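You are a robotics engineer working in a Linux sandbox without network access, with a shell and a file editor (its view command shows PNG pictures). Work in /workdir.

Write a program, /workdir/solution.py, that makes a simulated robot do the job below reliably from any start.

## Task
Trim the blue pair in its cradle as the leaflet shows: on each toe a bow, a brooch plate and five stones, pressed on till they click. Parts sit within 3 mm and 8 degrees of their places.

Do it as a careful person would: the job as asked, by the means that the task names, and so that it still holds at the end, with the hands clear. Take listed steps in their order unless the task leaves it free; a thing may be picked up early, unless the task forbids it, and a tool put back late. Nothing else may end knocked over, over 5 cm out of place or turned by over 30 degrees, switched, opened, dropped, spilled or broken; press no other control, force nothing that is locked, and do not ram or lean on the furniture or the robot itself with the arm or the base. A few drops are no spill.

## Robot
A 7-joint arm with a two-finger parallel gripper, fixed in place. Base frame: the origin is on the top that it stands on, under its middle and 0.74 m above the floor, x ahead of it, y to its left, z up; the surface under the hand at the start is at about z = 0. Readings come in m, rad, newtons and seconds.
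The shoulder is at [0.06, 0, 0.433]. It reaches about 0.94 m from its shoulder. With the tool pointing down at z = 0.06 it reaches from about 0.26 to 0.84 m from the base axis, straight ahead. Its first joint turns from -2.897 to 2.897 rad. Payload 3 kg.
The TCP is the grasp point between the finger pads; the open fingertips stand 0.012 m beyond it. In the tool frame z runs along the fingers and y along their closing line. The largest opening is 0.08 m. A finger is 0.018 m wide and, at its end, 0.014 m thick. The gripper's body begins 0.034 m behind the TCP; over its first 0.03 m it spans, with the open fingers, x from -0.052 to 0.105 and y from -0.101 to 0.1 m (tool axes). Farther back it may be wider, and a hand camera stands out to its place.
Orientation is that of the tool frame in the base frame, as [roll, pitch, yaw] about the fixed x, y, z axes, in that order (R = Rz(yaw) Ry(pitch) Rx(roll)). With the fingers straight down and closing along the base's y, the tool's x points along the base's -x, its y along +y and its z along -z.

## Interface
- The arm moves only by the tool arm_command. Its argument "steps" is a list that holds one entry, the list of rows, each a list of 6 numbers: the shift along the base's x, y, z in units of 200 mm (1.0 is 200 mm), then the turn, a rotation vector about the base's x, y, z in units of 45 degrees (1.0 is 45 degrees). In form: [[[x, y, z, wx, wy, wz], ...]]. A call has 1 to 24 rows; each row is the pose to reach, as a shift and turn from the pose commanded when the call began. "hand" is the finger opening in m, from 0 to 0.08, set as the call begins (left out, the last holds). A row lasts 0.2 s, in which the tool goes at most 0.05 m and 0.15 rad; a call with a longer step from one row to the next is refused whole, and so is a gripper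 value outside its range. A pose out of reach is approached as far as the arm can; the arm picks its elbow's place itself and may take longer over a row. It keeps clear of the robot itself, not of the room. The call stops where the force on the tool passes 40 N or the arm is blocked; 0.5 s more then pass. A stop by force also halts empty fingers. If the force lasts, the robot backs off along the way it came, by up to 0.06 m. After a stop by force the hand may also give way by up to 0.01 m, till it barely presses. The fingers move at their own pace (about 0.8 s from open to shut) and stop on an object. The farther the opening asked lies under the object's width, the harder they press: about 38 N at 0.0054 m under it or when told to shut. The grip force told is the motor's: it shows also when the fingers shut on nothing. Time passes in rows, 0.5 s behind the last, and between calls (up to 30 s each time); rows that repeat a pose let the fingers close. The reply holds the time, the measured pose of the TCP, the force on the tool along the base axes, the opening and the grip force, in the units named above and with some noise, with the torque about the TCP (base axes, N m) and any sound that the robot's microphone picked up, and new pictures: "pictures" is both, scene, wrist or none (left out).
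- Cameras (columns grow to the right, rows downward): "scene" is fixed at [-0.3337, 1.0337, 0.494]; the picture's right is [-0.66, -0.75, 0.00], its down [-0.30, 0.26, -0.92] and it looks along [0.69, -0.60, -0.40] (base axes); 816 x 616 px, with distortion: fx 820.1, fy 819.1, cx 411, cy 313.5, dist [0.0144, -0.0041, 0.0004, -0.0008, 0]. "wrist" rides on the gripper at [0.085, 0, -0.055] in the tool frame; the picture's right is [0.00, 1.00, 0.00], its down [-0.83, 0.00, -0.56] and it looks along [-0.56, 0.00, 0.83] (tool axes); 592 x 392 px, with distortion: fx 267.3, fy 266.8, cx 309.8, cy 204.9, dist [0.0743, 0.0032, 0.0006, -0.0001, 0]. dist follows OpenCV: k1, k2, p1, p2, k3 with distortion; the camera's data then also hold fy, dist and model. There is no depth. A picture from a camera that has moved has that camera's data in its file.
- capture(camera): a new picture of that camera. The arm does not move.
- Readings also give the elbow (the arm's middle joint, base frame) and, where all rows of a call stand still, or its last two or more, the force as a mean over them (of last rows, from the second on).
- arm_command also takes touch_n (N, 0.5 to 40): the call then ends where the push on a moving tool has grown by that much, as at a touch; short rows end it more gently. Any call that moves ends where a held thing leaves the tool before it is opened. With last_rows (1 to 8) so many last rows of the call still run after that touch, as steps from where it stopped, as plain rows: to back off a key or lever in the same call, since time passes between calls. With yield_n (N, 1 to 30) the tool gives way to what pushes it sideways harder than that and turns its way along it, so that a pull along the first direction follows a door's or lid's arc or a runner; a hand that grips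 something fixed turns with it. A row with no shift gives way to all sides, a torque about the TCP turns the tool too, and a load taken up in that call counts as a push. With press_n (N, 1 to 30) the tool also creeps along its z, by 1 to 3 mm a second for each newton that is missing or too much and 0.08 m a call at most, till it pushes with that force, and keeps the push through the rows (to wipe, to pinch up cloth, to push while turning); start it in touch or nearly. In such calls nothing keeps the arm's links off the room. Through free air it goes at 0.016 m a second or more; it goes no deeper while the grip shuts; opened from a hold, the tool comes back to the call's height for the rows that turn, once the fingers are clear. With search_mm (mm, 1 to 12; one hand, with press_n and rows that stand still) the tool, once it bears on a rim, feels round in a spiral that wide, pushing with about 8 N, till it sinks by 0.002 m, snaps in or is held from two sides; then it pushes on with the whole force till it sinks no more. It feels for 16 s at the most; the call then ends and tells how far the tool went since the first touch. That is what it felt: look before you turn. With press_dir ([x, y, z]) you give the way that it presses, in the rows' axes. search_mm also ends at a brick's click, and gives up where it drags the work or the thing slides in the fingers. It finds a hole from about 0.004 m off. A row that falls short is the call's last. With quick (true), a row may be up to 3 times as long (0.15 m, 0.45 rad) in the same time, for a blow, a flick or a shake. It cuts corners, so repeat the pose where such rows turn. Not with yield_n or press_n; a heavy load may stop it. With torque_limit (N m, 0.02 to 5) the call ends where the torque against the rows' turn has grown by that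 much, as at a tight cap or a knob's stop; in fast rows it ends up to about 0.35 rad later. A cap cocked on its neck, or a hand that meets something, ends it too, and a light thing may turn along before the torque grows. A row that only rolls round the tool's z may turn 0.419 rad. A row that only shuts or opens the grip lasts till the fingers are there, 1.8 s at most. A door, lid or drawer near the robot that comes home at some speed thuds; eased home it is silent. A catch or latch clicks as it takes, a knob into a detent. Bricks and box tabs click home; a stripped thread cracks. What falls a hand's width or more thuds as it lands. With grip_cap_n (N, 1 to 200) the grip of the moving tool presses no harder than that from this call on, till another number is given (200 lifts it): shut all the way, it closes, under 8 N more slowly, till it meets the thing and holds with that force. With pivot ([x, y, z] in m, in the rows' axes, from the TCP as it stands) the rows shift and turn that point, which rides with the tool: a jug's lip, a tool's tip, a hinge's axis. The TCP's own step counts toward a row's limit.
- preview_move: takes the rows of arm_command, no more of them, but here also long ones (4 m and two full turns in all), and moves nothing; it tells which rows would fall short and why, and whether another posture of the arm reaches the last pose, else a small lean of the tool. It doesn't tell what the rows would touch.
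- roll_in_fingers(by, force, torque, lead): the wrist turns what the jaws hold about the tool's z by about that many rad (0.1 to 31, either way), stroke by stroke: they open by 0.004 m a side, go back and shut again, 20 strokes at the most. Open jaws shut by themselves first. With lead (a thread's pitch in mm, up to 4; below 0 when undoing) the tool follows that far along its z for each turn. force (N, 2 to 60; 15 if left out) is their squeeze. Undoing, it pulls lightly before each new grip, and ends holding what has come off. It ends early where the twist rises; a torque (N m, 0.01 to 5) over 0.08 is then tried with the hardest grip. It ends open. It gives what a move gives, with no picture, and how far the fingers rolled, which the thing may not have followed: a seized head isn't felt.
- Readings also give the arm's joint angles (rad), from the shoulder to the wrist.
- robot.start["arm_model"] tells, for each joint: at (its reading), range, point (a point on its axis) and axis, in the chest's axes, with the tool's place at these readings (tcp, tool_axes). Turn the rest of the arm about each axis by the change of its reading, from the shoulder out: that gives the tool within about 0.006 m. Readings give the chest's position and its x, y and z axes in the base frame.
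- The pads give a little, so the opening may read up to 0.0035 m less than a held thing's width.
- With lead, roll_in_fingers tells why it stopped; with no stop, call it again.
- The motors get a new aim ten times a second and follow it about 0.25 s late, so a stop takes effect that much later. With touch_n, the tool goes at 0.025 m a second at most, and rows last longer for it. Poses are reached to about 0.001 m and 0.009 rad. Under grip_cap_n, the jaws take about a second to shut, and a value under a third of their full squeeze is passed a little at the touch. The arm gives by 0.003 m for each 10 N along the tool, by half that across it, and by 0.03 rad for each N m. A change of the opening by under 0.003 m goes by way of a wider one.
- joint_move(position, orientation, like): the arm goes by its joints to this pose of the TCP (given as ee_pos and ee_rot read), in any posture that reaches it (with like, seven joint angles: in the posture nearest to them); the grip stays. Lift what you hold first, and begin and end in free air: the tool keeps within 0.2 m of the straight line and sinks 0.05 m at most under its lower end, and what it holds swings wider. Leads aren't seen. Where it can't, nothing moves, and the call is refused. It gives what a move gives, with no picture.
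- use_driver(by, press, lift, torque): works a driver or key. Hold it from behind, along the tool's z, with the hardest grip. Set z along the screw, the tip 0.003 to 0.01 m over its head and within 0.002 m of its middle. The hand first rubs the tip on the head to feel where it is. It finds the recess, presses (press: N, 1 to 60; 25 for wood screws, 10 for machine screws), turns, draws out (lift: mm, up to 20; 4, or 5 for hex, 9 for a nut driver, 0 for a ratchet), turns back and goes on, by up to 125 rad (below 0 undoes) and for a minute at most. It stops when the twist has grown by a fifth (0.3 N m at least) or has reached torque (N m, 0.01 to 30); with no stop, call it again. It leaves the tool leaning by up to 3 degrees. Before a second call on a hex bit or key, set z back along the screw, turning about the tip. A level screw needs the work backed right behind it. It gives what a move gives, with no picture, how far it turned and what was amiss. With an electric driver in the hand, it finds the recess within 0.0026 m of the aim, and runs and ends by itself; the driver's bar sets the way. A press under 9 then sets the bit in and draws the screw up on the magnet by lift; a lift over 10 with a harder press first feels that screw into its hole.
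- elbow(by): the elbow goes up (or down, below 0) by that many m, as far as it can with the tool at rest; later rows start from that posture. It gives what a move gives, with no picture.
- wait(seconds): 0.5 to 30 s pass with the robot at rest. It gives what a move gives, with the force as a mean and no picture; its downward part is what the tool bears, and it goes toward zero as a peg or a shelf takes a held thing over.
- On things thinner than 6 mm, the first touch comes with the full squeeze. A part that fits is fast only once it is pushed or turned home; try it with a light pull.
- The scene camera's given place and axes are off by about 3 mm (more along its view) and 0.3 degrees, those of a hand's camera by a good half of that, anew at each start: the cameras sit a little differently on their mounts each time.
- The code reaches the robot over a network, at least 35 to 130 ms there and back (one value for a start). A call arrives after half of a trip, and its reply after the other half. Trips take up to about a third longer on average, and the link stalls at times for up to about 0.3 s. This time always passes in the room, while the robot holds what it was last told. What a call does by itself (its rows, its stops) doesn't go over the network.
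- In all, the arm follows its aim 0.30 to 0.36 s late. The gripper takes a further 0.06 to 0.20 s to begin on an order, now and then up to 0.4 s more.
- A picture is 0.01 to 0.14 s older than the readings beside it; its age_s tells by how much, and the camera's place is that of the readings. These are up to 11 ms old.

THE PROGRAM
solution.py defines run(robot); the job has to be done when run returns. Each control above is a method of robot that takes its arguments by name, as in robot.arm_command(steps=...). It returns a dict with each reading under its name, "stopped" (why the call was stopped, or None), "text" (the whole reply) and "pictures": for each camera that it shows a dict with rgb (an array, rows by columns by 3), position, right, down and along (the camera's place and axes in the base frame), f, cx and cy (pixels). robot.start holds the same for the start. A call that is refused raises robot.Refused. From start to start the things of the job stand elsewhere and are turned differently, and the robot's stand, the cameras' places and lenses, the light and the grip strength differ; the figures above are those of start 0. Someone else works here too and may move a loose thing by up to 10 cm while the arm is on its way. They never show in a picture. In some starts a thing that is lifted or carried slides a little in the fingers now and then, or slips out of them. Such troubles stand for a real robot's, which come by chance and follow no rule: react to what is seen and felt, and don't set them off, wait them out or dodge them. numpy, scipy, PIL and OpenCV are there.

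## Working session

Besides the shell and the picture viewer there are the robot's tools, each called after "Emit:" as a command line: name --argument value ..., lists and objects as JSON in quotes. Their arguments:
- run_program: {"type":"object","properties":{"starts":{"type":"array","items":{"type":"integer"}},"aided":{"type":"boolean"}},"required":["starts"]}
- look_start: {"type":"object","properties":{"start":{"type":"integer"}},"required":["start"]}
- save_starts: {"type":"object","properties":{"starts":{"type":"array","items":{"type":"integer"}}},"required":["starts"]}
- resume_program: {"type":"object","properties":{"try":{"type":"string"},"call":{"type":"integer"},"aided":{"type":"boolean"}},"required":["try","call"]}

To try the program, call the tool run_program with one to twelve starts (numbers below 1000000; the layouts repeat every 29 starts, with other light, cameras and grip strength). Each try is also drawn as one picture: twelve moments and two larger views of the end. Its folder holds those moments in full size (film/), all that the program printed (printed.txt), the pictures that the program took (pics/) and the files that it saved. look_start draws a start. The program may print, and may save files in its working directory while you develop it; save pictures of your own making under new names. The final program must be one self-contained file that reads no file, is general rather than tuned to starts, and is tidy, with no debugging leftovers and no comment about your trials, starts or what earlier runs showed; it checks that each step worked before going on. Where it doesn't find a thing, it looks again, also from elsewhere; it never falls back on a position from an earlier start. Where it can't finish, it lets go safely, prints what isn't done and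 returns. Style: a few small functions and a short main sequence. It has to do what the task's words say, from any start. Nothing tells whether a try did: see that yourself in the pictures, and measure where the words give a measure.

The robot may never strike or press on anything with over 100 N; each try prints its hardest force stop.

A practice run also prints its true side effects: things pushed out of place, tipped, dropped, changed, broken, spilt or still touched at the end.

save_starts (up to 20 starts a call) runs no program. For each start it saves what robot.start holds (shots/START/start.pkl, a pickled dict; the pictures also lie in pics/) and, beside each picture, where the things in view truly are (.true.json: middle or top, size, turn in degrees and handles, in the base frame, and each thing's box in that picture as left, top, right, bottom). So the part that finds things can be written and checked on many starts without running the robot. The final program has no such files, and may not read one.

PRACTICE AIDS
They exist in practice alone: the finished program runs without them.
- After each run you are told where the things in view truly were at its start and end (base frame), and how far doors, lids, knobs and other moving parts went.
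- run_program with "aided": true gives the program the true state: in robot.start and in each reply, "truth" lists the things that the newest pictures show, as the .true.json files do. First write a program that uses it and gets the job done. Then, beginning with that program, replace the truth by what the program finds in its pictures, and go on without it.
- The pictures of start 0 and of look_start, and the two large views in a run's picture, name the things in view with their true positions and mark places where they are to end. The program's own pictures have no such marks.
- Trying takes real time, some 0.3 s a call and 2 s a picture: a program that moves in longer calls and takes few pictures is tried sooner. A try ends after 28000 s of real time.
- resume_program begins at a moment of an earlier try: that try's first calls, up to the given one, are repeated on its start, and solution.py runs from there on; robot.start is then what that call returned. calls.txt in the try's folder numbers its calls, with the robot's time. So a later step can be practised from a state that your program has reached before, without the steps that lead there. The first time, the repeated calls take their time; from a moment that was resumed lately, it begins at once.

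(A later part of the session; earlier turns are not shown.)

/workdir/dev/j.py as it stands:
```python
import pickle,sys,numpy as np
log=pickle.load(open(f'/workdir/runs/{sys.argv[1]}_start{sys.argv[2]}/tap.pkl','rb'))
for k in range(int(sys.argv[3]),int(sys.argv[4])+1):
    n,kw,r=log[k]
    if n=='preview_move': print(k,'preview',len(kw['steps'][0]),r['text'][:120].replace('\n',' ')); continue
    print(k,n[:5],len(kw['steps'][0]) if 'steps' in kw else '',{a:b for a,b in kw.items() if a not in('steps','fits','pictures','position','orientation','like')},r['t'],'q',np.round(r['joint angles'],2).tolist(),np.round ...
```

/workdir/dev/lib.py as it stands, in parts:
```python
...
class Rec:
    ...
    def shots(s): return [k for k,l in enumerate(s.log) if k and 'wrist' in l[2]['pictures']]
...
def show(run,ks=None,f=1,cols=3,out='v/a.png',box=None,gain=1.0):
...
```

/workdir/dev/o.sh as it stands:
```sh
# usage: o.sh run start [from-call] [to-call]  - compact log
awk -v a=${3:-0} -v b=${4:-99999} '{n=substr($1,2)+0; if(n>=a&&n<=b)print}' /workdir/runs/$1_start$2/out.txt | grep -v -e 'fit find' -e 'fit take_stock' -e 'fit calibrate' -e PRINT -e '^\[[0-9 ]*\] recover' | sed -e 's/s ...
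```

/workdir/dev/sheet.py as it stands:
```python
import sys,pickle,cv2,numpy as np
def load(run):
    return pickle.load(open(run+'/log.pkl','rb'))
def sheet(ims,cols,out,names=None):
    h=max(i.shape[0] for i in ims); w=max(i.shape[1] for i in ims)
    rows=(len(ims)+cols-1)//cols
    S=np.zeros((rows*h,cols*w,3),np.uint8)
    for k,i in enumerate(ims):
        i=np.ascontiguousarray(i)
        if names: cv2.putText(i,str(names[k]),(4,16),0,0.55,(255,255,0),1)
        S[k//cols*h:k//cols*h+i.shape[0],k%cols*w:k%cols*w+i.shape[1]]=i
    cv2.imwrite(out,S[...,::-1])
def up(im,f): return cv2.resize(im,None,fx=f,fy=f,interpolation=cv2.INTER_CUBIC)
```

Emit:
run_program --starts '[37,34,57,40,45,50,56,38]' --aided true

```text
start 37: the program ran to its end; ended at 1412 s after 581 calls; force stops 1, the hardest at 40 N; side effects: none; picture: runs/023_start37/film.png
truly, at the start (base frame, m): shoe cradle middle [0.413, 0.186, 0.027], turned 179.0 degrees; blue left shoe middle [0.449, -0.15, 0.063], turned -88.0 degrees; blue right shoe middle [0.365, -0.037, 0.063], turned 95.0 degrees; white bow middle [0.23, 0.58, 0.024], turned -90.0 degrees; gold brooch plate middle [0.373, 0.58, 0.025], turned -90.0 degrees; white bow middle [0.298, 0.58, 0.024], turned -90.0 degrees; gold brooch plate middle [0.447, 0.58, 0.025], turned -90.0 degrees; pink stone middle [0.441, 0.419, 0.015], turned -51.0 degrees; pink stone middle [0.48, 0.441, 0.015], turned -17.0 degrees; pink stone middle [0.144, 0.456, 0.006], turned -44.0 degrees; pink stone middle [0.305, 0.639, 0.015], turned 7.0 degrees; green centre stone middle [0.206, 0.643, 0.018], turned -17.0 degrees; pink stone middle [0.199, 0.469, 0.015], turned 2.0 degrees; pink stone middle [0.311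, 0.364, 0.015], turned 21.0 degrees; pink stone middle [0.228, 0.207, 0.015], turned 109.0 degrees; pink stone middle [0.23, 0.368, 0.015], turned -118.0 degrees
truly, at the end (base frame, m): shoe cradle middle [0.413, 0.186, 0.027], turned 179.0 degrees; blue left shoe middle [0.358, 0.187, 0.081], turned -2.0 degrees; blue right shoe middle [0.469, 0.185, 0.081], turned -3.0 degrees; white bow middle [0.359, 0.244, 0.075], turned -178.0 degrees; gold brooch plate middle [0.359, 0.243, 0.082], turned -93.0 degrees; white bow middle [0.472, 0.242, 0.075], turned 175.0 degrees; gold brooch plate middle [0.472, 0.241, 0.082], turned -83.0 degrees; pink stone middle [0.372, 0.254, 0.087], turned -3.0 degrees; pink stone middle [0.483, 0.255, 0.087], turned 9.0 degrees; pink stone middle [0.347, 0.232, 0.087], turned -1.0 degrees; pink stone middle [0.462, 0.228, 0.087], turned 33.0 degrees; green centre stone middle [0.206, 0.643, 0.018], turned -17.0 degrees; pink stone middle [0.348, 0.256, 0.087], turned -61.0 degrees; pink stone middle [0.37, 0.23, 0.087], turned -60.0 degrees; pink stone middle [0.459, 0.252, 0.087], turned -81.0 degrees; pink stone middle [0.31, 0.373, 0.015], turned 50.0 degrees
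Not done: pink stone on the right shoe, centre stone on the left shoe,
cpu 574 calls 582

start 34: the program ran to its end; ended at 969 s after 449 calls; force stops 0; side effects: none; picture: runs/023_start34/film.png
truly, at the start (base frame, m): shoe cradle middle [0.375, 0.27, 0.027], turned -90.0 degrees; blue left shoe middle [0.369, -0.065, 0.063], turned 90.0 degrees; blue right shoe middle [0.368, 0.05, 0.063], turned 90.0 degrees; white bow middle [0.23, 0.63, 0.024], turned -90.0 degrees; gold brooch plate middle [0.373, 0.63, 0.025], turned -90.0 degrees; white bow middle [0.298, 0.63, 0.024], turned -90.0 degrees; gold brooch plate middle [0.447, 0.63, 0.025], turned -90.0 degrees; pink stone middle [0.452, 0.448, 0.015], turned 97.0 degrees; pink stone middle [0.253, 0.447, 0.015], turned -151.0 degrees; pink stone middle [0.405, 0.439, 0.015], turned 178.0 degrees; pink stone middle [0.356, 0.716, 0.015], turned -53.0 degrees; green centre stone middle [0.175, 0.444, 0.018], turned -161.0 degrees; pink stone middle [0.5, 0.408, 0.015], turned 24.0 degrees; pink stone middle [0.444, 0.543, 0.015], turned -42.0 degrees; pink stone middle [0.304, 0.693, 0.015], turned -83.0 degrees; pink stone middle [0.172, 0.589, 0.015], turned 55.0 degrees
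truly, at the end (base frame, m): shoe cradle middle [0.375, 0.271, 0.027], turned -90.0 degrees; blue left shoe middle [0.376, 0.216, 0.081], turned 90.0 degrees; blue right shoe middle [0.374, 0.327, 0.081], turned 90.0 degrees; white bow middle [0.32, 0.215, 0.075], turned -90.0 degrees; gold brooch plate middle [0.32, 0.215, 0.082], turned 173.0 degrees; white bow middle [0.318, 0.327, 0.075], turned -91.0 degrees; gold brooch plate middle [0.318, 0.327, 0.082], turned 0.0 degrees; pink stone middle [0.306, 0.205, 0.087], turned 90.0 degrees; pink stone middle [0.33, 0.202, 0.087], turned 112.0 degrees; pink stone middle [0.309, 0.228, 0.087], turned -124.0 degrees; pink stone middle [0.306, 0.339, 0.087], turned -100.0 degrees; green centre stone middle [0.319, 0.215, 0.09], turned 159.0 degrees; pink stone middle [0.333, 0.226, 0.087], turned 122.0 degrees; pink stone middle [0.33, 0.315, 0.087], turned -89.0 degrees; pink stone middle [0.33, 0.339, 0.087], turned -35.0 degrees; pink stone middle [0.306, 0.315, 0.087], turned 70.0 degrees
Both shoes are trimmed.
cpu 221 calls 450

start 57: the program ran to its end; ended at 882 s after 349 calls; force stops 0; side effects: none; picture: runs/023_start57/film.png
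truly, at the start (base frame, m): shoe cradle middle [0.562, 0.032, 0.027], turned -135.0 degrees; blue left shoe middle [0.349, -0.275, 0.063], turned 53.0 degrees; blue right shoe middle [0.395, -0.061, 0.063], turned 51.0 degrees; white bow middle [0.714, 0.389, 0.024], turned -135.0 degrees; gold brooch plate middle [0.815, 0.288, 0.025], turned -135.0 degrees; white bow middle [0.762, 0.341, 0.024], turned -135.0 degrees; gold brooch plate middle [0.868, 0.235, 0.025], turned -135.0 degrees; pink stone middle [0.409, 0.136, 0.015], turned 75.0 degrees; pink stone middle [0.651, 0.421, 0.015], turned -148.0 degrees; pink stone middle [0.762, 0.028, 0.015], turned 13.0 degrees; pink stone middle [0.788, 0.099, 0.015], turned -102.0 degrees; green centre stone middle [0.532, 0.384, 0.009], turned -128.0 degrees; pink stone middle [0.823, 0.153, 0.015], turned -123.0 degrees; pink stone middle [0.514, 0.265, 0.015], turned 35.0 degrees; pink stone middle [0.587, 0.267, 0.015], turned 39.0 degrees; pink stone middle [0.552, 0.273, 0.015], turned 134.0 degrees
truly, at the end (base frame, m): shoe cradle middle [0.562, 0.032, 0.027], turned -135.0 degrees; blue left shoe middle [0.524, -0.006, 0.081], turned 45.0 degrees; blue right shoe middle [0.601, 0.073, 0.081], turned 45.0 degrees; white bow middle [0.483, 0.034, 0.075], turned -135.0 degrees; gold brooch plate middle [0.812, 0.288, 0.025], turned -133.0 degrees; white bow middle [0.56, 0.112, 0.075], turned -134.0 degrees; gold brooch plate middle [0.866, 0.236, 0.025], turned -133.0 degrees; pink stone middle [0.409, 0.136, 0.015], turned 75.0 degrees; pink stone middle [0.651, 0.421, 0.015], turned -148.0 degrees; pink stone middle [0.482, 0.194, 0.015], turned -2.0 degrees; pink stone middle [0.788, 0.099,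 0.015], turned -102.0 degrees; green centre stone middle [0.532, 0.384, 0.009], turned -128.0 degrees; pink stone middle [0.823, 0.153, 0.015], turned -123.0 degrees; pink stone middle [0.514, 0.265, 0.015], turned 35.0 degrees; pink stone middle [0.587, 0.267, 0.015], turned 39.0 degrees; pink stone middle [0.552, 0.273, 0.015], turned 134.0 degrees
Not done: brooch plate on the left shoe, brooch plate on the right sho
cpu 416 calls 350

start 40: the program ran to its end; ended at 674 s after 353 calls; force stops 0; side effects: none; picture: runs/023_start40/film.png
truly, at the start (base frame, m): shoe cradle middle [0.375, 0.22, 0.027], turned -90.0 degrees; blue left shoe middle [0.35, -0.172, 0.063], turned -78.0 degrees; blue right shoe middle [0.368, 0.0, 0.063], turned 90.0 degrees; white bow middle [0.23, 0.58, 0.024], turned -90.0 degrees; gold brooch plate middle [0.373, 0.58, 0.025], turned -90.0 degrees; white bow middle [0.298, 0.58, 0.024], turned -90.0 degrees; gold brooch plate middle [0.447, 0.58, 0.025], turned -90.0 degrees; pink stone middle [0.32, 0.463, 0.015], turned -58.0 degrees; pink stone middle [0.197, 0.385, 0.015], turned 135.0 degrees; pink stone middle [0.257, 0.38, 0.015], turned 106.0 degrees; pink stone middle [0.399, 0.457, 0.015], turned -139.0 degrees; green centre stone middle [0.379, 0.07, 0.018], turned -109.0 degrees; pink stone middle [0.447, 0.378, 0.015], turned -54.0 degrees; pink stone middle [0.455, 0.426, 0.015], turned 28.0 degrees; pink stone middle [-0.005, 0.374, 0.006], turned 93.0 degrees; pink stone middle [0.397, 0.394, 0.015], turned -111.0 degrees
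truly, at the end (base frame, m): shoe cradle middle [0.375, 0.22, 0.027], turned -90.0 degrees; blue left shoe middle [0.372, 0.164, 0.081], turned 90.0 degrees; blue right shoe middle [0.372, 0.276, 0.081], turned 90.0 degrees; white bow middle [0.316, 0.164, 0.075], turned -82.0 degrees; gold brooch plate middle [0.316, 0.164, 0.082], turned -3.0 degrees; white bow middle [0.315, 0.276, 0.075], turned -90.0 degrees; gold brooch plate middle [0.315, 0.277, 0.082], turned -7.0 degrees; pink stone middle [0.305, 0.29, 0.087], turned 85.0 degrees; pink stone middle [0.328, 0.175, 0.087], turned 143.0 degrees; pink stone middle [0.302, 0.266, 0.087], turned -99.0 degrees; green centre stone middle [0.315, 0.276, 0.09], turned -72.0 degrees; pink stone middle [0.304, 0.176, 0.087], turned -25.0 degrees; pink stone middle [0.328, 0.287, 0.087], turned 65.0 degrees; pink stone middle [0.325, 0.263, 0.087], turned 0.0 degrees; pink stone middle [0.303, 0.152, 0.087], turned -126.0 degrees; green centre stone middle [0.316, 0.164, 0.09], turned 147.0 degrees
Both shoes are trimmed.
cpu 137 calls 354

start 45: the program ran to its end; ended at 671 s after 333 calls; force stops 0; side effects: none; picture: runs/023_start45/film.png
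truly, at the start (base frame, m): shoe cradle middle [0.375, 0.27, 0.027], turned -90.0 degrees; blue left shoe middle [0.372, -0.079, 0.063], turned 78.0 degrees; blue right shoe middle [0.368, 0.05, 0.063], turned 90.0 degrees; white bow middle [0.23, 0.63, 0.024], turned -90.0 degrees; gold brooch plate middle [0.373, 0.63, 0.025], turned -90.0 degrees; white bow middle [0.298, 0.63, 0.024], turned -90.0 degrees; gold brooch plate middle [0.447, 0.63, 0.025], turned -90.0 degrees; pink stone middle [0.18, 0.375, 0.015], turned 141.0 degrees; pink stone middle [0.069, 0.499, 0.006], turned 42.0 degrees; pink stone middle [0.216, 0.245, 0.015], turned 159.0 degrees; pink stone middle [0.16, 0.655, 0.015], turned 86.0 degrees; green centre stone middle [0.512, 0.485, 0.018], turned 59.0 degrees; pink stone middle [0.218, 0.444, 0.015], turned 94.0 degrees; pink stone middle [0.491, 0.409, 0.015], turned 141.0 degrees; pink stone middle [0.415, 0.461, 0.015], turned 29.0 degrees; pink stone middle [0.509, 0.604, 0.015], turned 123.0 degrees
truly, at the end (base frame, m): shoe cradle middle [0.375, 0.27, 0.027], turned -90.0 degrees; blue left shoe middle [0.374, 0.215, 0.081], turned 90.0 degrees; blue right shoe middle [0.374, 0.326, 0.081], turned 90.0 degrees; white bow middle [0.317, 0.215, 0.075], turned -90.0 degrees; gold brooch plate middle [0.318, 0.215, 0.082], turned -1.0 degrees; white bow middle [0.318, 0.325, 0.075], turned -84.0 degrees; gold brooch plate middle [0.318, 0.325, 0.082], turned 8.0 degrees; pink stone middle [0.33, 0.203, 0.087], turned 79.0 degrees; pink stone middle [0.306, 0.203, 0.087], turned 85.0 degrees; pink stone middle [0.331, 0.315, 0.087], turned 136.0 degrees; pink stone middle [0.308, 0.312, 0.087], turned 137.0 degrees; green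 centre stone middle [0.318, 0.326, 0.09], turned 37.0 degrees; pink stone middle [0.306, 0.227, 0.087], turned 47.0 degrees; pink stone middle [0.304, 0.336, 0.087], turned 59.0 degrees; pink stone middle [0.33, 0.227, 0.087], turned 43.0 degrees; pink stone middle [0.328, 0.339, 0.087], turned 155.0 degrees
Both shoes are trimmed.
cpu 147 calls 334

start 50: the program ran to its end; ended at 1040 s after 447 calls; force stops 0; side effects: none; picture: runs/023_start50/film.png
truly, at the start (base frame, m): shoe cradle middle [0.375, 0.32, 0.027], turned -90.0 degrees; blue left shoe middle [0.368, -0.015, 0.063], turned 90.0 degrees; blue right shoe middle [0.368, 0.1, 0.063], turned 90.0 degrees; white bow middle [0.23, 0.68, 0.024], turned -90.0 degrees; gold brooch plate middle [0.373, 0.68, 0.025], turned -90.0 degrees; white bow middle [0.298, 0.68, 0.024], turned -90.0 degrees; gold brooch plate middle [0.447, 0.68, 0.025], turned -90.0 degrees; pink stone middle [0.316, 0.601, 0.015], turned -8.0 degrees; pink stone middle [0.271, 0.618, 0.015], turned 127.0 degrees; pink stone middle [0.418, 0.624, 0.015], turned -65.0 degrees; pink stone middle [0.147, 0.466, 0.006], turned 38.0 degrees; green centre stone middle [0.352, 0.548, 0.018], turned 9.0 degrees; pink stone middle [0.207, 0.454, 0.015], turned -5.0 degrees; pink stone middle [0.505, 0.557, 0.015], turned -84.0 degrees; pink stone middle [0.458, 0.569, 0.015], turned -176.0 degrees; pink stone middle [0.516, 0.456, 0.015], turned 68.0 degrees
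truly, at the end (base frame, m): shoe cradle middle [0.375, 0.321, 0.027], turned -90.0 degrees; blue left shoe middle [0.372, 0.265, 0.081], turned 91.0 degrees; blue right shoe middle [0.371, 0.377, 0.081], turned 91.0 degrees; white bow middle [0.315, 0.264, 0.075], turned -82.0 degrees; gold brooch plate middle [0.315, 0.264, 0.081], turned -179.0 degrees; white bow middle [0.315, 0.376, 0.075], turned -95.0 degrees; gold brooch plate middle [0.315, 0.376, 0.082], turned -179.0 degrees; pink stone middle [0.327, 0.364, 0.087], turned 39.0 degrees; pink stone middle [0.303, 0.252, 0.086], turned 59.0 degrees; pink stone middle [0.303, 0.388, 0.087], turned -153.0 degrees; pink stone middle [0.327, 0.276, 0.086], turned -91.0 degrees; green centre stone middle [0.315, 0.376, 0.09], turned -4.0 degrees; pink stone middle [0.303, 0.364, 0.087], turned 31.0 degrees; pink stone middle [0.327, 0.388, 0.087], turned -162.0 degrees; pink stone middle [0.303, 0.276, 0.086], turned 160.0 degrees; green centre stone middle [0.316, 0.264, 0.09], turned 79.0 degrees
Both shoes are trimmed.
cpu 232 calls 448

start 56: the program ran to its end; ended at 776 s after 390 calls; force stops 3, the hardest at 40 N; side effects: none; picture: runs/023_start56/film.png
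truly, at the start (base frame, m): shoe cradle middle [0.393, -0.088, 0.027], turned -135.0 degrees; blue left shoe middle [0.268, -0.382, 0.061], turned 42.0 degrees; blue right shoe middle [0.296, -0.225, 0.063], turned 45.0 degrees; white bow middle [0.608, 0.283, 0.024], turned -135.0 degrees; gold brooch plate middle [0.709, 0.182, 0.025], turned -135.0 degrees; white bow middle [0.656, 0.235, 0.024], turned -135.0 degrees; gold brooch plate middle [0.762, 0.129, 0.025], turned -135.0 degrees; pink stone middle [0.569, 0.133, 0.015], turned 44.0 degrees; pink stone middle [0.581, -0.055, 0.015], turned -24.0 degrees; pink stone middle [0.712, 0.282, 0.015], turned -180.0 degrees; pink stone middle [0.525, 0.068, 0.015], turned -107.0 degrees; green centre stone middle [0.317, 0.22, 0.009], turned 44.0 degrees; pink stone middle [0.675, 0.095, 0.015], turned 142.0 degrees; pink stone middle [0.75, 0.254, 0.015], turned 61.0 degrees; pink stone middle [0.553, 0.006, 0.015], turned 29.0 degrees; pink stone middle [0.628, 0.018, 0.015], turned -19.0 degrees
truly, at the end (base frame, m): shoe cradle middle [0.393, -0.088, 0.027], turned -135.0 degrees; blue left shoe middle [0.356, -0.126, 0.081], turned 45.0 degrees; blue right shoe middle [0.431, -0.046, 0.081], turned 45.0 degrees; white bow middle [0.316, -0.086, 0.075], turned -135.0 degrees; gold brooch plate middle [0.317, -0.086, 0.082], turned -45.0 degrees; white bow middle [0.392, -0.006, 0.075], turned -139.0 degrees; gold brooch plate middle [0.392, -0.005, 0.082], turned -51.0 degrees; pink stone middle [0.317, -0.069, 0.087], turned 29.0 degrees; pink stone middle [0.334, -0.086, 0.087], turned 170.0 degrees; pink stone middle [0.408, -0.007, 0.087], turned -125.0 degrees; green centre stone middle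 [0.391, -0.006, 0.09], turned -22.0 degrees; pink stone middle [0.39, -0.022, 0.087], turned 123.0 degrees; pink stone middle [0.393, 0.012, 0.087], turned -1.0 degrees; pink stone middle [0.3, -0.086, 0.087], turned 29.0 degrees; pink stone middle [0.375, -0.004, 0.087], turned 50.0 degrees; green centre stone middle [0.316, -0.086, 0.09], turned 70.0 degrees
Both shoes are trimmed.
cpu 251 calls 391

start 38: the program ran to its end; ended at 870 s after 415 calls; force stops 0; side effects: none; picture: runs/023_start38/film.png
truly, at the start (base frame, m): shoe cradle middle [0.375, 0.27, 0.027], turned -90.0 degrees; blue left shoe middle [0.332, -0.043, 0.063], turned 90.0 degrees; blue right shoe middle [0.368, 0.05, 0.063], turned 90.0 degrees; white bow middle [0.23, 0.63, 0.024], turned -90.0 degrees; gold brooch plate middle [0.373, 0.63, 0.025], turned -90.0 degrees; white bow middle [0.298, 0.63, 0.024], turned -90.0 degrees; gold brooch plate middle [0.447, 0.63, 0.025], turned -90.0 degrees; pink stone middle [0.308, 0.699, 0.015], turned 97.0 degrees; pink stone middle [0.278, 0.723, 0.015], turned -15.0 degrees; pink stone middle [0.225, 0.489, 0.015], turned 113.0 degrees; pink stone middle [0.358, 0.709, 0.015], turned -80.0 degrees; green centre stone middle [0.499, 0.439, 0.018], turned -166.0 degrees; pink stone middle [0.436, 0.495, 0.015], turned -70.0 degrees; pink stone middle [0.163, 0.678, 0.015], turned -5.0 degrees; pink stone middle [0.507, 0.5, 0.015], turned -33.0 degrees; pink stone middle [0.262, 0.443, 0.015], turned 55.0 degrees
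truly, at the end (base frame, m): shoe cradle middle [0.375, 0.27, 0.027], turned -90.0 degrees; blue left shoe middle [0.373, 0.215, 0.081], turned 91.0 degrees; blue right shoe middle [0.372, 0.327, 0.081], turned 90.0 degrees; white bow middle [0.316, 0.214, 0.075], turned -88.0 degrees; gold brooch plate middle [0.317, 0.214, 0.082], turned -3.0 degrees; white bow middle [0.316, 0.327, 0.075], turned -89.0 degrees; gold brooch plate middle [0.315, 0.327, 0.082], turned 2.0 degrees; pink stone middle [0.304, 0.314, 0.087], turned 156.0 degrees; pink stone middle [0.328, 0.315, 0.087], turned -55.0 degrees; pink stone middle [0.304, 0.203, 0.087], turned 173.0 degrees; pink stone middle [0.327, 0.339, 0.087], turned 47.0 degrees; green centre stone middle [0.316, 0.327, 0.09], turned -147.0 degrees; pink stone middle [0.328, 0.202, 0.087], turned -111.0 degrees; pink stone middle [0.303, 0.338, 0.087], turned -68.0 degrees; pink stone middle [0.329, 0.226, 0.087], turned -8.0 degrees; pink stone middle [0.305, 0.227, 0.087], turned 8.0 degrees
Both shoes are trimmed.
cpu 187 calls 416
```

```bash
cd /workdir; cat > dev/z4.py <<'E'
import pickle,sys,numpy as np,re
# yaw history of bows/plates on the shoes, relative to the cradle
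for s in sys.argv[2:]:
    run=f'/workdir/runs/{sys.argv[1]}_start{s}'
    log=pickle.load(open(run+'/tap.pkl','rb')); last={}; out=[]
    T0=log[0][2]['truth']; T0=T0['things'] if isinstance(T0,dict) else T0
    cy=None
    for k,l in enumerate(log):
        T=l[2].get('truth')
        if not T: continue
        T=T['things'] if isinstance(T,dict) else T
        for t in T:
            if 'cradle' in t['name']: cy=t['yaw']; cc=np.array(t['centre'])
        if cy is None: continue
        for t in T:
            n=t['name'].split()[-1]
            if n in('bow','plate','shoe') and 0.0725<t['centre'][2]<0.0835 and t.get('tilt',0)<5:
                d=np.array(t['centre'])-cc; a=np.radians(cy+90); side='R' if -np.sin(a)*d[0]+np.cos(a)*d[1]>0 else 'L'
                if np.hypot(*d[:2])>0.1: continue
                y=round((t['yaw']-cy+45)%90-45)
                if abs(last.get(n+side,99)-y)>=2: out.append(f'{k}:{n}{side}={y}'); last[n+side]=y
    print(s,' '.join(out))
E
python3 dev/z4.py 023 34 37 38 40 45 50 56; python3 dev/z4.py 021 30 34 36 44 53 54
```

```text
34 64:shoeR=0 92:shoeL=0 115:bowL=-1 135:bowR=1 161:plateL=-1 200:plateR=1 223:plateL=4 239:plateL=1 262:bowL=-5 262:plateL=-3 265:plateL=0 270:plateL=-4 279:bowL=-2 279:plateL=-10 283:plateL=-8 295:plateL=-6 299:plateL=-10 336:plateR=-1 357:bowR=-1 417:plateL=-8 419:bowL=0
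37 63:shoeR=0 94:shoeL=-1 116:bowL=-1 139:bowR=1 158:plateL=-1 175:plateR=1 232:bowL=4 232:plateL=4 274:plateL=0 275:plateL=-2 299:bowR=-3 303:bowR=-5 303:plateR=-2 340:shoeR=-2 356:plateR=0 357:plateR=8
38 64:shoeL=-1 88:shoeR=0 114:bowL=-1 135:bowR=0 155:plateL=-1 173:plateR=0 216:plateL=2 247:plateL=-2 251:shoeL=1 251:plateL=-5 275:bowL=2 275:plateL=-3 291:plateR=5 312:plateR=7 330:plateR=4 412:plateR=2
40 43:shoeR=0 69:shoeL=0 91:bowL=0 108:bowR=0 129:plateL=0 147:plateR=0 172:plateL=-2 192:bowL=-2 192:plateL=-5 213:bowL=9 213:plateL=0 231:plateL=-3 247:plateR=-2 266:plateR=-4 287:plateR=-8
45 41:shoeR=0 64:shoeL=0 85:bowL=0 104:bowR=1 121:plateL=-1 138:plateR=0 290:plateR=3 292:bowR=6 292:plateR=8
50 52:shoeR=1 77:shoeL=0 96:bowL=0 112:bowR=1 130:plateL=1 148:plateR=1 167:plateL=-3 169:plateL=-5 192:bowL=5 192:plateL=-2 229:bowL=8 233:plateL=5 251:plateR=3 272:bowR=4 272:plateR=-1 293:bowR=-5 293:plateR=-9 297:bowR=-3 299:bowR=-9 299:plateR=-3 300:shoeR=-1 305:plateR=1 307:plateR=-1 312:bowR=-7 326:bowR=-13 326:plateR=-7 334:plateR=0 337:plateR=-2 343:bowR=-10 343:plateR=5 399:shoeR=1 401:bowR=-5 401:plateR=1 425:plateL=2
56 45:shoeR=0 96:shoeL=0 120:bowL=0 138:bowR=0 164:plateL=-1 182:plateR=0 297:bowR=-3 297:plateR=-2 332:plateR=-5
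30 68:shoeL=-1 94:shoeR=-1 112:bowL=-1 132:bowR=0 150:plateL=-1 165:plateR=0 201:plateL=-3 364:plateR=-2
34 89:shoeL=0 119:shoeR=0 139:bowL=-1 157:bowR=1 175:plateL=-1 191:plateR=0 211:plateL=-3 251:plateL=0 252:plateL=-4 335:plateL=-7 374:bowR=-5 374:plateR=2 381:plateR=0 419:bowR=-2 419:plateR=2 447:plateR=0
36 57:shoeL=0 82:shoeR=0 102:bowL=0 118:bowR=1 138:plateL=0 158:plateR=1 253:plateR=3 325:plateL=-2
44 44:shoeL=0 67:shoeR=0 91:bowL=-1 111:bowR=1 132:plateL=-1 154:plateR=1
53 65:shoeL=0 113:shoeR=0 138:bowL=0 153:bowR=0 171:plateL=0 193:plateR=0 244:plateL=2
54 46:shoeL=-1 71:shoeR=0 96:shoeL=1 96:bowL=-1 118:bowR=1 142:plateL=0 162:plateR=1 218:bowL=1 324:plateL=2 335:shoeL=-1 337:bowL=-1 380:bowR=-1 391:bowR=1 392:plateR=4 394:plateR=0 572:bowR=-1 572:plateR=-3
```

```bash
cd /workdir; for s in 37 34 57 40 45 50 56 38; do echo == $s; grep -E "SETBACK|SLID|hemmed|FAILED|its limit" runs/023_start$s/out.txt | cut -c1-130; done
```

```text
== 37
[247 498] SETBACK in seat the arm was stopped: stopped in row 11: the held thing left the tool; the commanded pose is now the meas
[310 647] SETBACK in locate no pink stone was found
[381 804] SETBACK in locate no pink stone was found
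[398 861]     . stopped in row 3: the force on the tool passed its limit at 40 N (the  [] z 50.0 F [-1.4, -0.3, 1.5] w 0.08
[398 861] SETBACK in locate the arm was stopped: stopped in row 3: the force on the tool passed its limit at 40 N (the readings ar
[398 861] PRINT Setback: the arm was stopped: stopped in row 3: the force on the tool passed its limit at 40 N (the readings are f
[419 927] SETBACK in locate no pink stone was found
[459 1028] SETBACK in locate no pink stone was found
[477 1095] SETBACK in locate no pink stone was found
[501 1168] SETBACK in locate no pink stone was found
[540 1279] SETBACK in locate no pink stone was found
[554 1334] SETBACK in locate no pink stone was found
[575 1401] SETBACK in locate no pink stone was found
== 34
[22 66] hemmed_in [500.7, 407.7, 9.0, 0.0, 0.0, 0.0] (16s)
[36 135] SETBACK in set_down the arm was stopped: stopped in row 19: the held thing left the tool; the commanded pose is now the m
[155 365] check_load ('SLID', [1.0, 0.1, 11.2, 179.6, -3.0, 0.2]) 
[173 395] SETBACK in pick the arm was stopped: stopped in row 5: the held thing left the tool; the commanded pose is now the measu
[280 659] SETBACK in seat the pink stone did not go home
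[288 668] check_load ('SLID', [1.9, 3.2, 12.5, 60.0, -0.2, -0.0]) 
== 57
[22 66] hemmed_in [761.2, 27.6, 9.0, 0.0, 0.0, 0.0] (11s)
[143 313] SETBACK in pick the fingers did not close on the brooch plate
[165 381] SETBACK in pick the fingers did not close on the brooch plate
[187 442] SETBACK in pick the fingers did not close on the brooch plate
[222 532] SETBACK in pick the fingers did not close on the brooch plate
[243 594] SETBACK in pick the fingers did not close on the brooch plate
[265 653] SETBACK in pick the fingers did not close on the brooch plate
[301 744] SETBACK in pick the fingers did not close on the brooch plate
[322 809] SETBACK in pick the fingers did not close on the brooch plate
[343 872] SETBACK in pick the fingers did not close on the brooch plate
== 40
== 45
[325 655] check_load ('SLID', [-0.8, -0.2, 24.8, 15.0, -0.1, 0.0]) 
== 50
[22 66] hemmed_in [516.3, 457.5, 9.0, 0.0, 0.0, 0.0] (7s)
[183 390] check_load ('SLID', [-3.5, -0.1, 17.5, 180.0, -15.0, 0.0]) 
[309 675] SETBACK in seat the pink stone did not go home
[316 685] check_load ('SLID', [3.0, 0.7, 11.9, 15.0, -0.3, 0.0]) 
[340 768] SETBACK in seat the pink stone did not go home
[374 862] SETBACK in locate no pink stone was found
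== 56
[69 163] SETBACK in seat the arm was stopped: stopped in row 10: the held thing left the tool; the commanded pose is now the measu
[164 345]     . stopped in row 6: the force on the tool passed its limit at 40 N (the  ['the tool went since the first touch: [0.0
[355 702]     . stopped in row 5: the force on the tool passed its limit at 40 N (the  ['the tool went since the first touch: [-0.
[356 704]     . stopped in row 6: the force on the tool passed its limit at 40 N (the  [] z 111.9 F [-0.8, 0.2, 0.3] w 0.0163
== 38
[22 66] hemmed_in [439.1, 122.9, 9.0, 0.0, 0.0, 0.0] (6s)
[339 697] SETBACK in locate no pink stone was found
```

```bash
cd /workdir; cat > dev/z5.py <<'E'
import pickle,sys,numpy as np,re
for s in sys.argv[2:]:
    run=f'/workdir/runs/{sys.argv[1]}_start{s}'; log=pickle.load(open(run+'/tap.pkl','rb')); inj=0; print('==',s)
    for l in open(run+'/out.txt'):
        if 'INJECT' in l: inj=float(l.split()[-1])
        m=re.match(r'\[(\d+) \d+\] press_on (.*) goal z (\S+) off (.*)',l)
        if m and 'stone' in m[2]:
            k=int(m[1])+1; z=float(m[3]); seq=[]; t0=log[k-1][2]['t']
            while log[k][0]=='arm_command' and 'hand' not in log[k][1]:
                kw,r=log[k][1:]; tag='S' if 'search_mm' in kw else f"p{kw['press_n']:.0f}" if 'press_n' in kw else 't' if 'touch_n' in kw else None
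                if tag: seq.append(f"{tag}:{1000*r['ee_pos'][2]-z:.1f}"+(f"({r['t']-log[k-1][2]['t']:.0f}s)" if tag=='S' else '')+('*' if 'snap' in r['text'] else ''))
                if 'snap' in r['text']: break
                k+=1
            if len(seq)>2 or inj: print(m[1],m[2][:4],'inj',inj,' '.join(seq))
            inj=0
E
python3 dev/z5.py 023 34 37 38 40 45 50 56
```

```text
== 34
218 pink inj 1.5 t:3.7 p5:2.4 S:-1.1(8s)*
238 pink inj 2.2 t:-0.4*
259 pink inj 0 t:3.8 p5:3.2 S:-1.8(18s) p12:-2.3 t:1.9 p5:0.9 S:-2.1(17s) p12:-2.2 t:2.2 p5:1.7 S:-2.3(18s) p12:-2.4
293 pink inj 1.9 t:3.7 p5:1.2 p5:-0.6*
316 pink inj 1.3 t:-0.7*
354 pink inj 0 t:3.7 p5:2.8 S:-1.1(13s)*
392 pink inj 2.3 t:3.9 p5:3.1 S:-1.5(3s)*
416 cent inj 1.6 t:7.6 p5:5.1 p5:2.1 p5:-0.4*
436 cent inj 0 t:6.2 p5:5.3 S:-0.1(3s) p12:-0.2
== 37
229 pink inj 1.5 t:3.7 p5:2.5 S:-0.7(3s)*
292 pink inj 1.5 t:3.6 p5:2.8 S:1.1(17s) p12:0.7 t:3.1 p5:2.2 S:-0.7(3s)*
== 38
195 pink inj 2.3 t:0.1*
240 pink inj 1.9 t:3.9 p5:2.9 S:1.1(17s) p12:0.4 t:3.5 p5:2.7 S:-0.2(11s)*
269 pink inj 0 t:3.7 p5:3.0 S:-1.6(5s)*
290 pink inj 2.3 t:3.7 p5:0.0*
310 pink inj 1.9 t:3.7 p5:1.5 p5:-0.2*
329 pink inj 2.0 t:3.7 p5:-0.0*
385 cent inj 1.3 t:6.1 p5:0.1*
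406 cent inj 1.5 t:6.1 p5:3.4 p5:0.1*
== 40
189 pink inj 1.4 t:3.8 p5:3.1 S:-0.4(4s)*
210 pink inj 1.4 t:3.7 p5:2.7 S:-0.8(5s)*
265 pink inj 1.7 t:2.4 p5:-0.6*
286 pink inj 1.7 t:2.6 p5:-0.2*
345 cent inj 1.6 t:6.2 p5:5.5 S:0.2(4s)*
== 45
154 pink inj 1.7 t:-0.8*
253 pink inj 1.9 t:0.0*
289 pink inj 2.2 t:3.8 p5:3.1 S:-0.2(2s)*
== 50
164 pink inj 2.0 t:3.7 p5:2.9 S:-1.6(4s)*
187 pink inj 2.1 t:3.5 p5:2.4 S:-2.3(4s)*
222 pink inj 2.4 t:3.9 p5:3.3 S:1.3(17s) p12:1.3 t:3.2 p5:-0.1 p5:-0.2 S:-0.7(3s)*
267 pink inj 1.7 t:4.0 p5:2.8 S:-1.6(7s)*
286 pink inj 2.0 t:3.7 p5:2.8 S:1.4(17s) p12:-0.1 p12:-0.3 t:2.4 p5:-1.0 p5:-1.0 S:-2.0(17s) p12:-2.1 t:1.6 p5:-1.8 p5:-1.9 S:-1.9(17s) p12:-2.2
319 pink inj 2.1 t:3.6 p5:2.7 S:-0.1(17s) p12:-0.5 t:0.1 p5:-0.2 S:0.2(17s) p12:-0.1 t:0.4 p5:0.0 S:-0.3(17s) p12:-0.6
396 pink inj 2.1 t:3.7 p5:3.0 S:-2.4(8s)*
414 cent inj 1.9 t:4.7 p5:0.2 p5:0.1 S:0.2(3s) p12:0.0 t:0.0 p5:-0.1 S:1.1(6s) p12:-0.1*
== 56
222 pink inj 1.9 t:-0.1*
294 pink inj 1.3 t:4.0 p5:2.9 S:-0.6(5s)*
352 cent inj 2.3 t:6.8 p5:6.5 S:6.7(1s) p12:6.8 t:6.4 p5:5.8 S:-0.2(3s)*
382 cent inj 2.1 t:6.0 p5:5.6 S:-0.1(4s)*
```

```bash
cd /workdir; python3 dev/j.py 023 56 161 167 | cut -c1-210;  python3 dev/j.py 023 56 352 362 | cut -c1-210; python3 dev/j.py 023 34 437 443 | cut -c1-210; python3 - <<'E'
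import pickle
for s,ks in ((56,(164,355)),(34,(439,440))):
    log=pickle.load(open(f'/workdir/runs/023_start{s}/tap.pkl','rb'))
    for k in ks: print([l for l in log[k][2]['text'].split('\n') if l.startswith(('the tool','stopped','heard'))])
E
W=220 sh dev/o.sh 023 37 225 400 | grep -v -e 'fit ' -e '    \. ' -e joint_move -e verify_trim -e '] seat' -e press_on -e INJ | cut -c1-250 | head -50
```

```text
161 arm_c 3 {} 339.1 q [0.13, 0.47, -0.67, 2.88, -1.18, -0.31, -0.11] [314.4, -85.2, 103.2] F [-0.6, -0.3, 0.6] w 0.0366  
162 arm_c 11 {'touch_n': 2.5} 340.9 q [0.16, 0.52, -0.68, 2.88, -1.13, -0.36, -0.13] [314.0, -85.6, 95.5] F [0.1, -1.3, 0.0] w 0.0366 stopped in row 6:  
163 arm_c 6 {'press_n': 5, 'press_dir': [0, 0, -1]} 342.8 q [0.16, 0.53, -0.68, 2.88, -1.12, -0.36, -0.14] [314.0, -85.9, 95.1] F [0.4, -1.6, 2.0] w 0.0366  
164 arm_c 6 {'press_n': 10.0, 'press_dir': [0, 0, -1], 'search_mm': 3} 345.0 q [0.18, 0.58, -0.68, 2.87, -1.08, -0.41, -0.16] [315.0, -86.7, 87.1] F [1.8, -0.9, 0.9] w 0.0366 stopped in row 6:  
165 arm_c 2 {} 346.1 q [0.18, 0.58, -0.68, 2.87, -1.08, -0.41, -0.15] [314.6, -86.5, 86.8] F [0.8, -0.2, 2.5] w 0.0366  
166 arm_c 2 {'hand': 0.0466} 347.4 q [0.18, 0.58, -0.68, 2.87, -1.08, -0.41, -0.15] [314.6, -86.5, 86.8] F [0.1, 1.2, -0.4] w 0.0465  
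167 arm_c 8 {} 349.8 q [-0.5, 0.19, -0.12, 2.96, -1.13, -0.03, -0.27] [314.4, -86.6, 136.6] F [-0.1, 0.1, -0.3] w 0.0465  
352 arm_c 3 {} 697.7 q [-0.3, 0.27, -0.06, 3.03, -0.1, -0.16, 1.6] [317.8, -87.3, 116.9] F [-0.3, 0.4, 0.2] w 0.0162  
353 arm_c 9 {'touch_n': 2.5} 699.1 q [-0.3, 0.3, -0.06, 3.02, -0.1, -0.18, 1.6] [318.4, -87.3, 111.9] F [0.7, 0.2, 0.4] w 0.0162 stopped in row 5:  
354 arm_c 6 {'press_n': 5, 'press_dir': [0, 0, -1]} 701.0 q [-0.3, 0.3, -0.05, 3.02, -0.1, -0.18, 1.6] [318.6, -87.4, 111.6] F [-5.2, 1.9, 29.8] w 0.0163  
355 arm_c 6 {'press_n': 12.0, 'press_dir': [0, 0, -1], 'search_mm': 3} 702.4 q [-0.3, 0.3, -0.05, 3.02, -0.1, -0.18, 1.6] [318.2, -87.3, 111.8] F [-0.4, 0.0, 0.8] w 0.0163 stopped in row 5:  
356 arm_c 6 {'press_n': 12.0, 'press_dir': [0, 0, -1]} 704.1 q [-0.3, 0.3, -0.05, 3.02, -0.1, -0.18, 1.6] [318.8, -88.2, 111.9] F [-0.8, 0.2, 0.3] w 0.0163 stopped in row 6:  
357 arm_c 2 {} 705.2 q [-0.3, 0.3, -0.05, 3.02, -0.1, -0.18, 1.6] [318.9, -88.3, 111.8] F [-1.0, -0.1, -0.5] w 0.0163  
358 arm_c 3 {} 706.5 q [-0.3, 0.29, -0.05, 3.02, -0.1, -0.17, 1.6] [318.7, -88.1, 113.2] F [0.6, 0.0, 0.2] w 0.0163  
359 arm_c 3 {} 707.8 q [-0.3, 0.29, -0.05, 3.03, -0.1, -0.18, 1.6] [317.7, -87.1, 113.3] F [0.5, 0.0, -0.3] w 0.0163  
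360 arm_c 8 {'touch_n': 2.5} 709.1 q [-0.3, 0.3, -0.05, 3.02, -0.1, -0.18, 1.6] [317.7, -87.0, 111.5] F [-1.4, -0.4, 1.4] w 0.0163 stopped in row 4:  
361 arm_c 6 {'press_n': 5, 'press_dir': [0, 0, -1]} 711.0 q [-0.3, 0.3, -0.05, 3.02, -0.1, -0.18, 1.6] [317.4, -87.3, 110.9] F [-2.1, -0.4, 2.4] w 0.0163  
362 arm_c 6 {'press_n': 12.0, 'press_dir': [0, 0, -1], 'search_mm': 3} 714.4 q [-0.3, 0.33, -0.05, 3.01, -0.09, -0.2, 1.6] [315.9, -86.3, 104.9] F [0.4, -0.6, 0.7] w 0.0162 stopped in row 6:  ['heard: snap']
437 arm_c 9 {'touch_n': 2.5} 945.6 q [0.87, 0.41, 0.02, 2.61, -0.06, 0.12, 0.95] [318.1, 328.6, 110.8] F [-1.3, -1.5, 0.7] w 0.0157 stopped in row 4:  
438 arm_c 6 {'press_n': 5, 'press_dir': [0, 0, -1]} 947.5 q [0.87, 0.42, 0.02, 2.6, -0.06, 0.13, 0.95] [318.2, 329.4, 109.9] F [-3.2, -2.6, 4.6] w 0.0157  
439 arm_c 6 {'press_n': 12.0, 'press_dir': [0, 0, -1], 'search_mm': 3} 950.7 q [0.89, 0.44, 0.0, 2.61, -0.06, 0.1, 0.96] [317.0, 327.6, 104.5] F [-0.3, -0.6, 5.5] w 0.0157 stopped in row 6:  
440 arm_c 6 {'press_n': 12.0, 'press_dir': [0, 0, -1]} 952.7 q [0.88, 0.44, 0.01, 2.61, -0.06, 0.1, 0.96] [317.2, 327.9, 104.4] F [-1.5, -2.9, 11.2] w 0.0157  
441 arm_c 2 {} 953.9 q [0.88, 0.44, 0.01, 2.61, -0.06, 0.1, 0.96] [317.1, 328.0, 104.4] F [-0.9, -2.2, 12.1] w 0.0157  
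442 arm_c 3 {} 955.2 q [0.88, 0.44, 0.01, 2.61, -0.06, 0.09, 0.96] [317.0, 327.7, 104.5] F [-1.5, 1.3, 3.9] w 0.0157  ['heard: snap']
443 arm_c 3 {} 956.6 q [0.89, 0.41, 0.01, 2.62, -0.06, 0.11, 0.96] [317.1, 327.5, 112.2] F [-0.4, 0.3, -0.2] w 0.0157  ['heard: pop']
['the tool went since the first touch: [0.0006, -0.0002, 0.0]', 'stopped in row 6: the force on the tool passed its limit at 40 N (the readings are from after the stop); the commanded pose is now the measured one']
['the tool went since the first touch: [-0.0004, 0.0001, 0.0003]', 'stopped in row 5: the force on the tool passed its limit at 40 N (the readings are from after the stop); the commanded pose is now the measured one']
['the tool went since the first touch: [-0.001, -0.0017, -0.0053]', 'stopped in row 6: it sank and bears again, or is held from two sides; the commanded pose is now the measured one']
[]
[235 478] do_step DONE 9 pink stone on the left shoe (4s)
[239 483] sightings [('pink ',[230.6,367.4,14.5],0,2.0)] 
[239 483] locate ('pink stone',[230.6,367.4,9.0,0.0,0.0,0.0]) 
[245 495] pick ([3.2,-0.0,13.8,-0.0,-0.2,0.0],'w',11.8,'polar',[65.0,406.0,49.0,-65.0,-0.0,0.0],'grip',25.7) (3s)
[247 498] SETBACK in seat the arm was stopped: stopped in row 11: the held thing left the tool; the commanded pose is now the measured one
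[257 513] take_stock mat [343,218,0] 0 s1.00; leafl [544,439,0] 0 s1.00; cradl [413,186,9] -91 s1.00; rack [337,581,9] 179 s0.67; centr [203,646,9] -0 s1.81; centr [138,516,0] -0 s1.38; pink  [227,208,9] -0 s1.46; pink  
[261 540] sightings [] (4s)
[263 548] sightings [('pink ',[441.7,418.5,14.5],0,2.0)] 
[263 548] locate ('pink stone',[441.7,418.5,9.0,0.0,0.0,0.0]) (5s)
[269 560] pick ([4.3,-0.0,13.8,-0.0,0.0,0.0],'w',12.4,'polar',[47.0,569.0,49.0,-47.0,0.0,-0.0],'grip',26.0) (3s)
[279 577] do_step DONE 10 pink stone on the left shoe (31s)
[283 584] sightings [('pink ',[480.7,441.0,14.5],0,2.0)] 
[283 584] locate ('pink stone',[480.7,441.0,9.0,0.0,0.0,0.0]) 
[289 595] pick ([3.1,0.8,14.9,15.0,0.1,-0.0],'w',11.9,'polar',[46.0,611.0,48.0,-31.0,0.0,0.0],'grip',25.4) (2s)
[306 640] do_step DONE 11 pink stone on the right shoe (4s)
[310 647] sightings [] 
[310 647] SETBACK in locate no pink stone was found
[320 664] take_stock mat [343,218,0] 0 s1.00; leafl [544,439,0] 0 s1.00; cradl [413,186,9] -91 s1.00; rack [337,581,9] 179 s0.67; centr [203,646,9] -0 s1.83; centr [138,516,0] -0 s1.42; pink  [225,208,9] -0 s1.46; pink  
[325 693] sightings [('pink ',[228.6,206.3,14.5],0,2.0)] 
[325 693] locate ('pink stone',[228.6,206.3,9.0,0.0,0.0,0.0]) 
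[334 712] pick ([1.2,-0.7,15.0,150.0,0.0,0.0],'w',12.1,'polar',[50.0,265.0,48.0,100.0,0.0,0.0],'grip',26.3) (3s)
[342 730] do_step DONE 12 pink stone on the right shoe (26s)
[346 738] sightings [('pink ',[373.9,660.8,14.5],0,2.0)] 
[346 738] locate ('pink stone',[373.9,660.8,9.0,-0.0,0.0,0.0]) 
[352 750] pick ([-3.5,-0.9,14.5,15.0,0.1,0.0],'w',12.0,'polar',[65.0,729.0,50.0,-50.0,0.0,0.0],'grip',26.0) (4s)
[361 767] do_step DONE 13 pink stone on the right shoe (6s)
[365 774] sightings [('pink ',[293.9,340.3,15.5],90,1.82)] 
[365 774] locate ('pink stone',[289.2,343.2,15.5,-31.7,90.0,0.0]) 
[372 786] pick ([-8.8,-0.0,2.7,0.0,81.8,180.0],'w',11.9,'polar',[56.0,413.0,51.0,93.0,8.0,0.0],'grip',25.7) 
[379 801] set_down [316.5,393.1,64.5,89.7,45.1,-0.0] (4s)
[381 804] sightings [] 
[381 804] SETBACK in locate no pink stone was found
[391 820] take_stock mat [343,218,0] 0 s1.00; leafl [544,439,0] 0 s1.00; cradl [413,186,9] -91 s1.00; rack [337,581,9] 179 s0.67; centr [203,647,9] -0 s1.83; centr [138,516,0] -0 s1.42 (26s)
[396 859] sightings [] 
[398 861] SETBACK in locate the arm was stopped: stopped in row 3: the force on the tool passed its limit at 40 N (the readings are from after the stop); the commanded pose is now the measured one
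```

```bash
cd /workdir; python3 - <<'E'
import sys; sys.path.insert(0,'dev')
from lib import *
r=Rec('023_start37'); ks=[k for k in r.shots() if 364<k<400]; print(ks)
for k in ks+[379,376]:
    T=r.log[k][2].get('truth') or []
    print(k,[(t['centre'],t.get('tilt')) for t in T if 'pink' in t['name'] and t['centre'][2]<0.05])
show('023_start37',ks,f=1,cols=3,gain=1.3)
E
python3 dev/j.py 023 37 396 400 | cut -c1-200; W=400 sh dev/o.sh 023 37 391 575 | grep -e sightings | cut -c1-100 | tr '\n' ' '
```

```text
[365, 371, 381, 388, 391, 393, 396]
365 [([0.293, 0.34, 0.015], 90)]
371 [([0.294, 0.341, 0.016], 90)]
381 [([0.31, 0.373, 0.015], 133)]
388 [([0.31, 0.373, 0.015], 133)]
391 [([0.31, 0.373, 0.015], 133)]
393 [([0.31, 0.373, 0.015], 133)]
396 [([0.31, 0.373, 0.015], 133)]
379 [([0.31, 0.373, 0.015], 133)]
376 [([0.316, 0.386, 0.019], 54)]
396 arm_c 14 {'hand': 0.08} 858.8 q [-0.39, 0.87, -0.27, 1.91, 0.5, 0.43, 0.02] [515.5, -382.7, 49.4] F [-0.8, 0.4, 3.4] w 0.0799  
397 preview 17 every row is in reach
398 arm_c 17 {'hand': 0.08} 860.8 q [-0.34, 0.86, -0.26, 1.93, 0.48, 0.42, 0.01] [534.9, -350.6, 50.0] F [-1.4, -0.3, 1.5] w 0.08 stopped in row 3:  
399 arm_c 2 {} 862.0 q [-0.34, 0.86, -0.26, 1.93, 0.48, 0.42, 0.01] [535.1, -350.3, 50.3] F [0.3, 0.9, 0.5] w 0.0795  
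400 arm_c 4 {} 863.6 q [-0.33, 0.8, -0.28, 1.96, 0.46, 0.45, 0.02] [534.5, -350.9, 74.3] F [0.1, 0.9, -0.8] w 0.0796  
[396 859] sightings []  [412 907] sightings []  [416 918] sightings []  [419 927] sightings []  [448 1011] sightings []  [451 1015] sightings []  [454 1019] sightings []  [457 1023] sightings []  [459 1028] sightings []  [474 1084] sightings []  [477 1095] sightings []  [493 1153] sightings []  [496 1157] sightings []  [499 1163] sightings []  [501 1168] sightings []  [530 1253] sightings []  [532 1258] sightings []  [536 1268] sightings []  [540 1279] sightings []  [554 1334] sightings []  [570 1392] sightings []  [572 1397] sightings []  [575 1401] sightings []  
```

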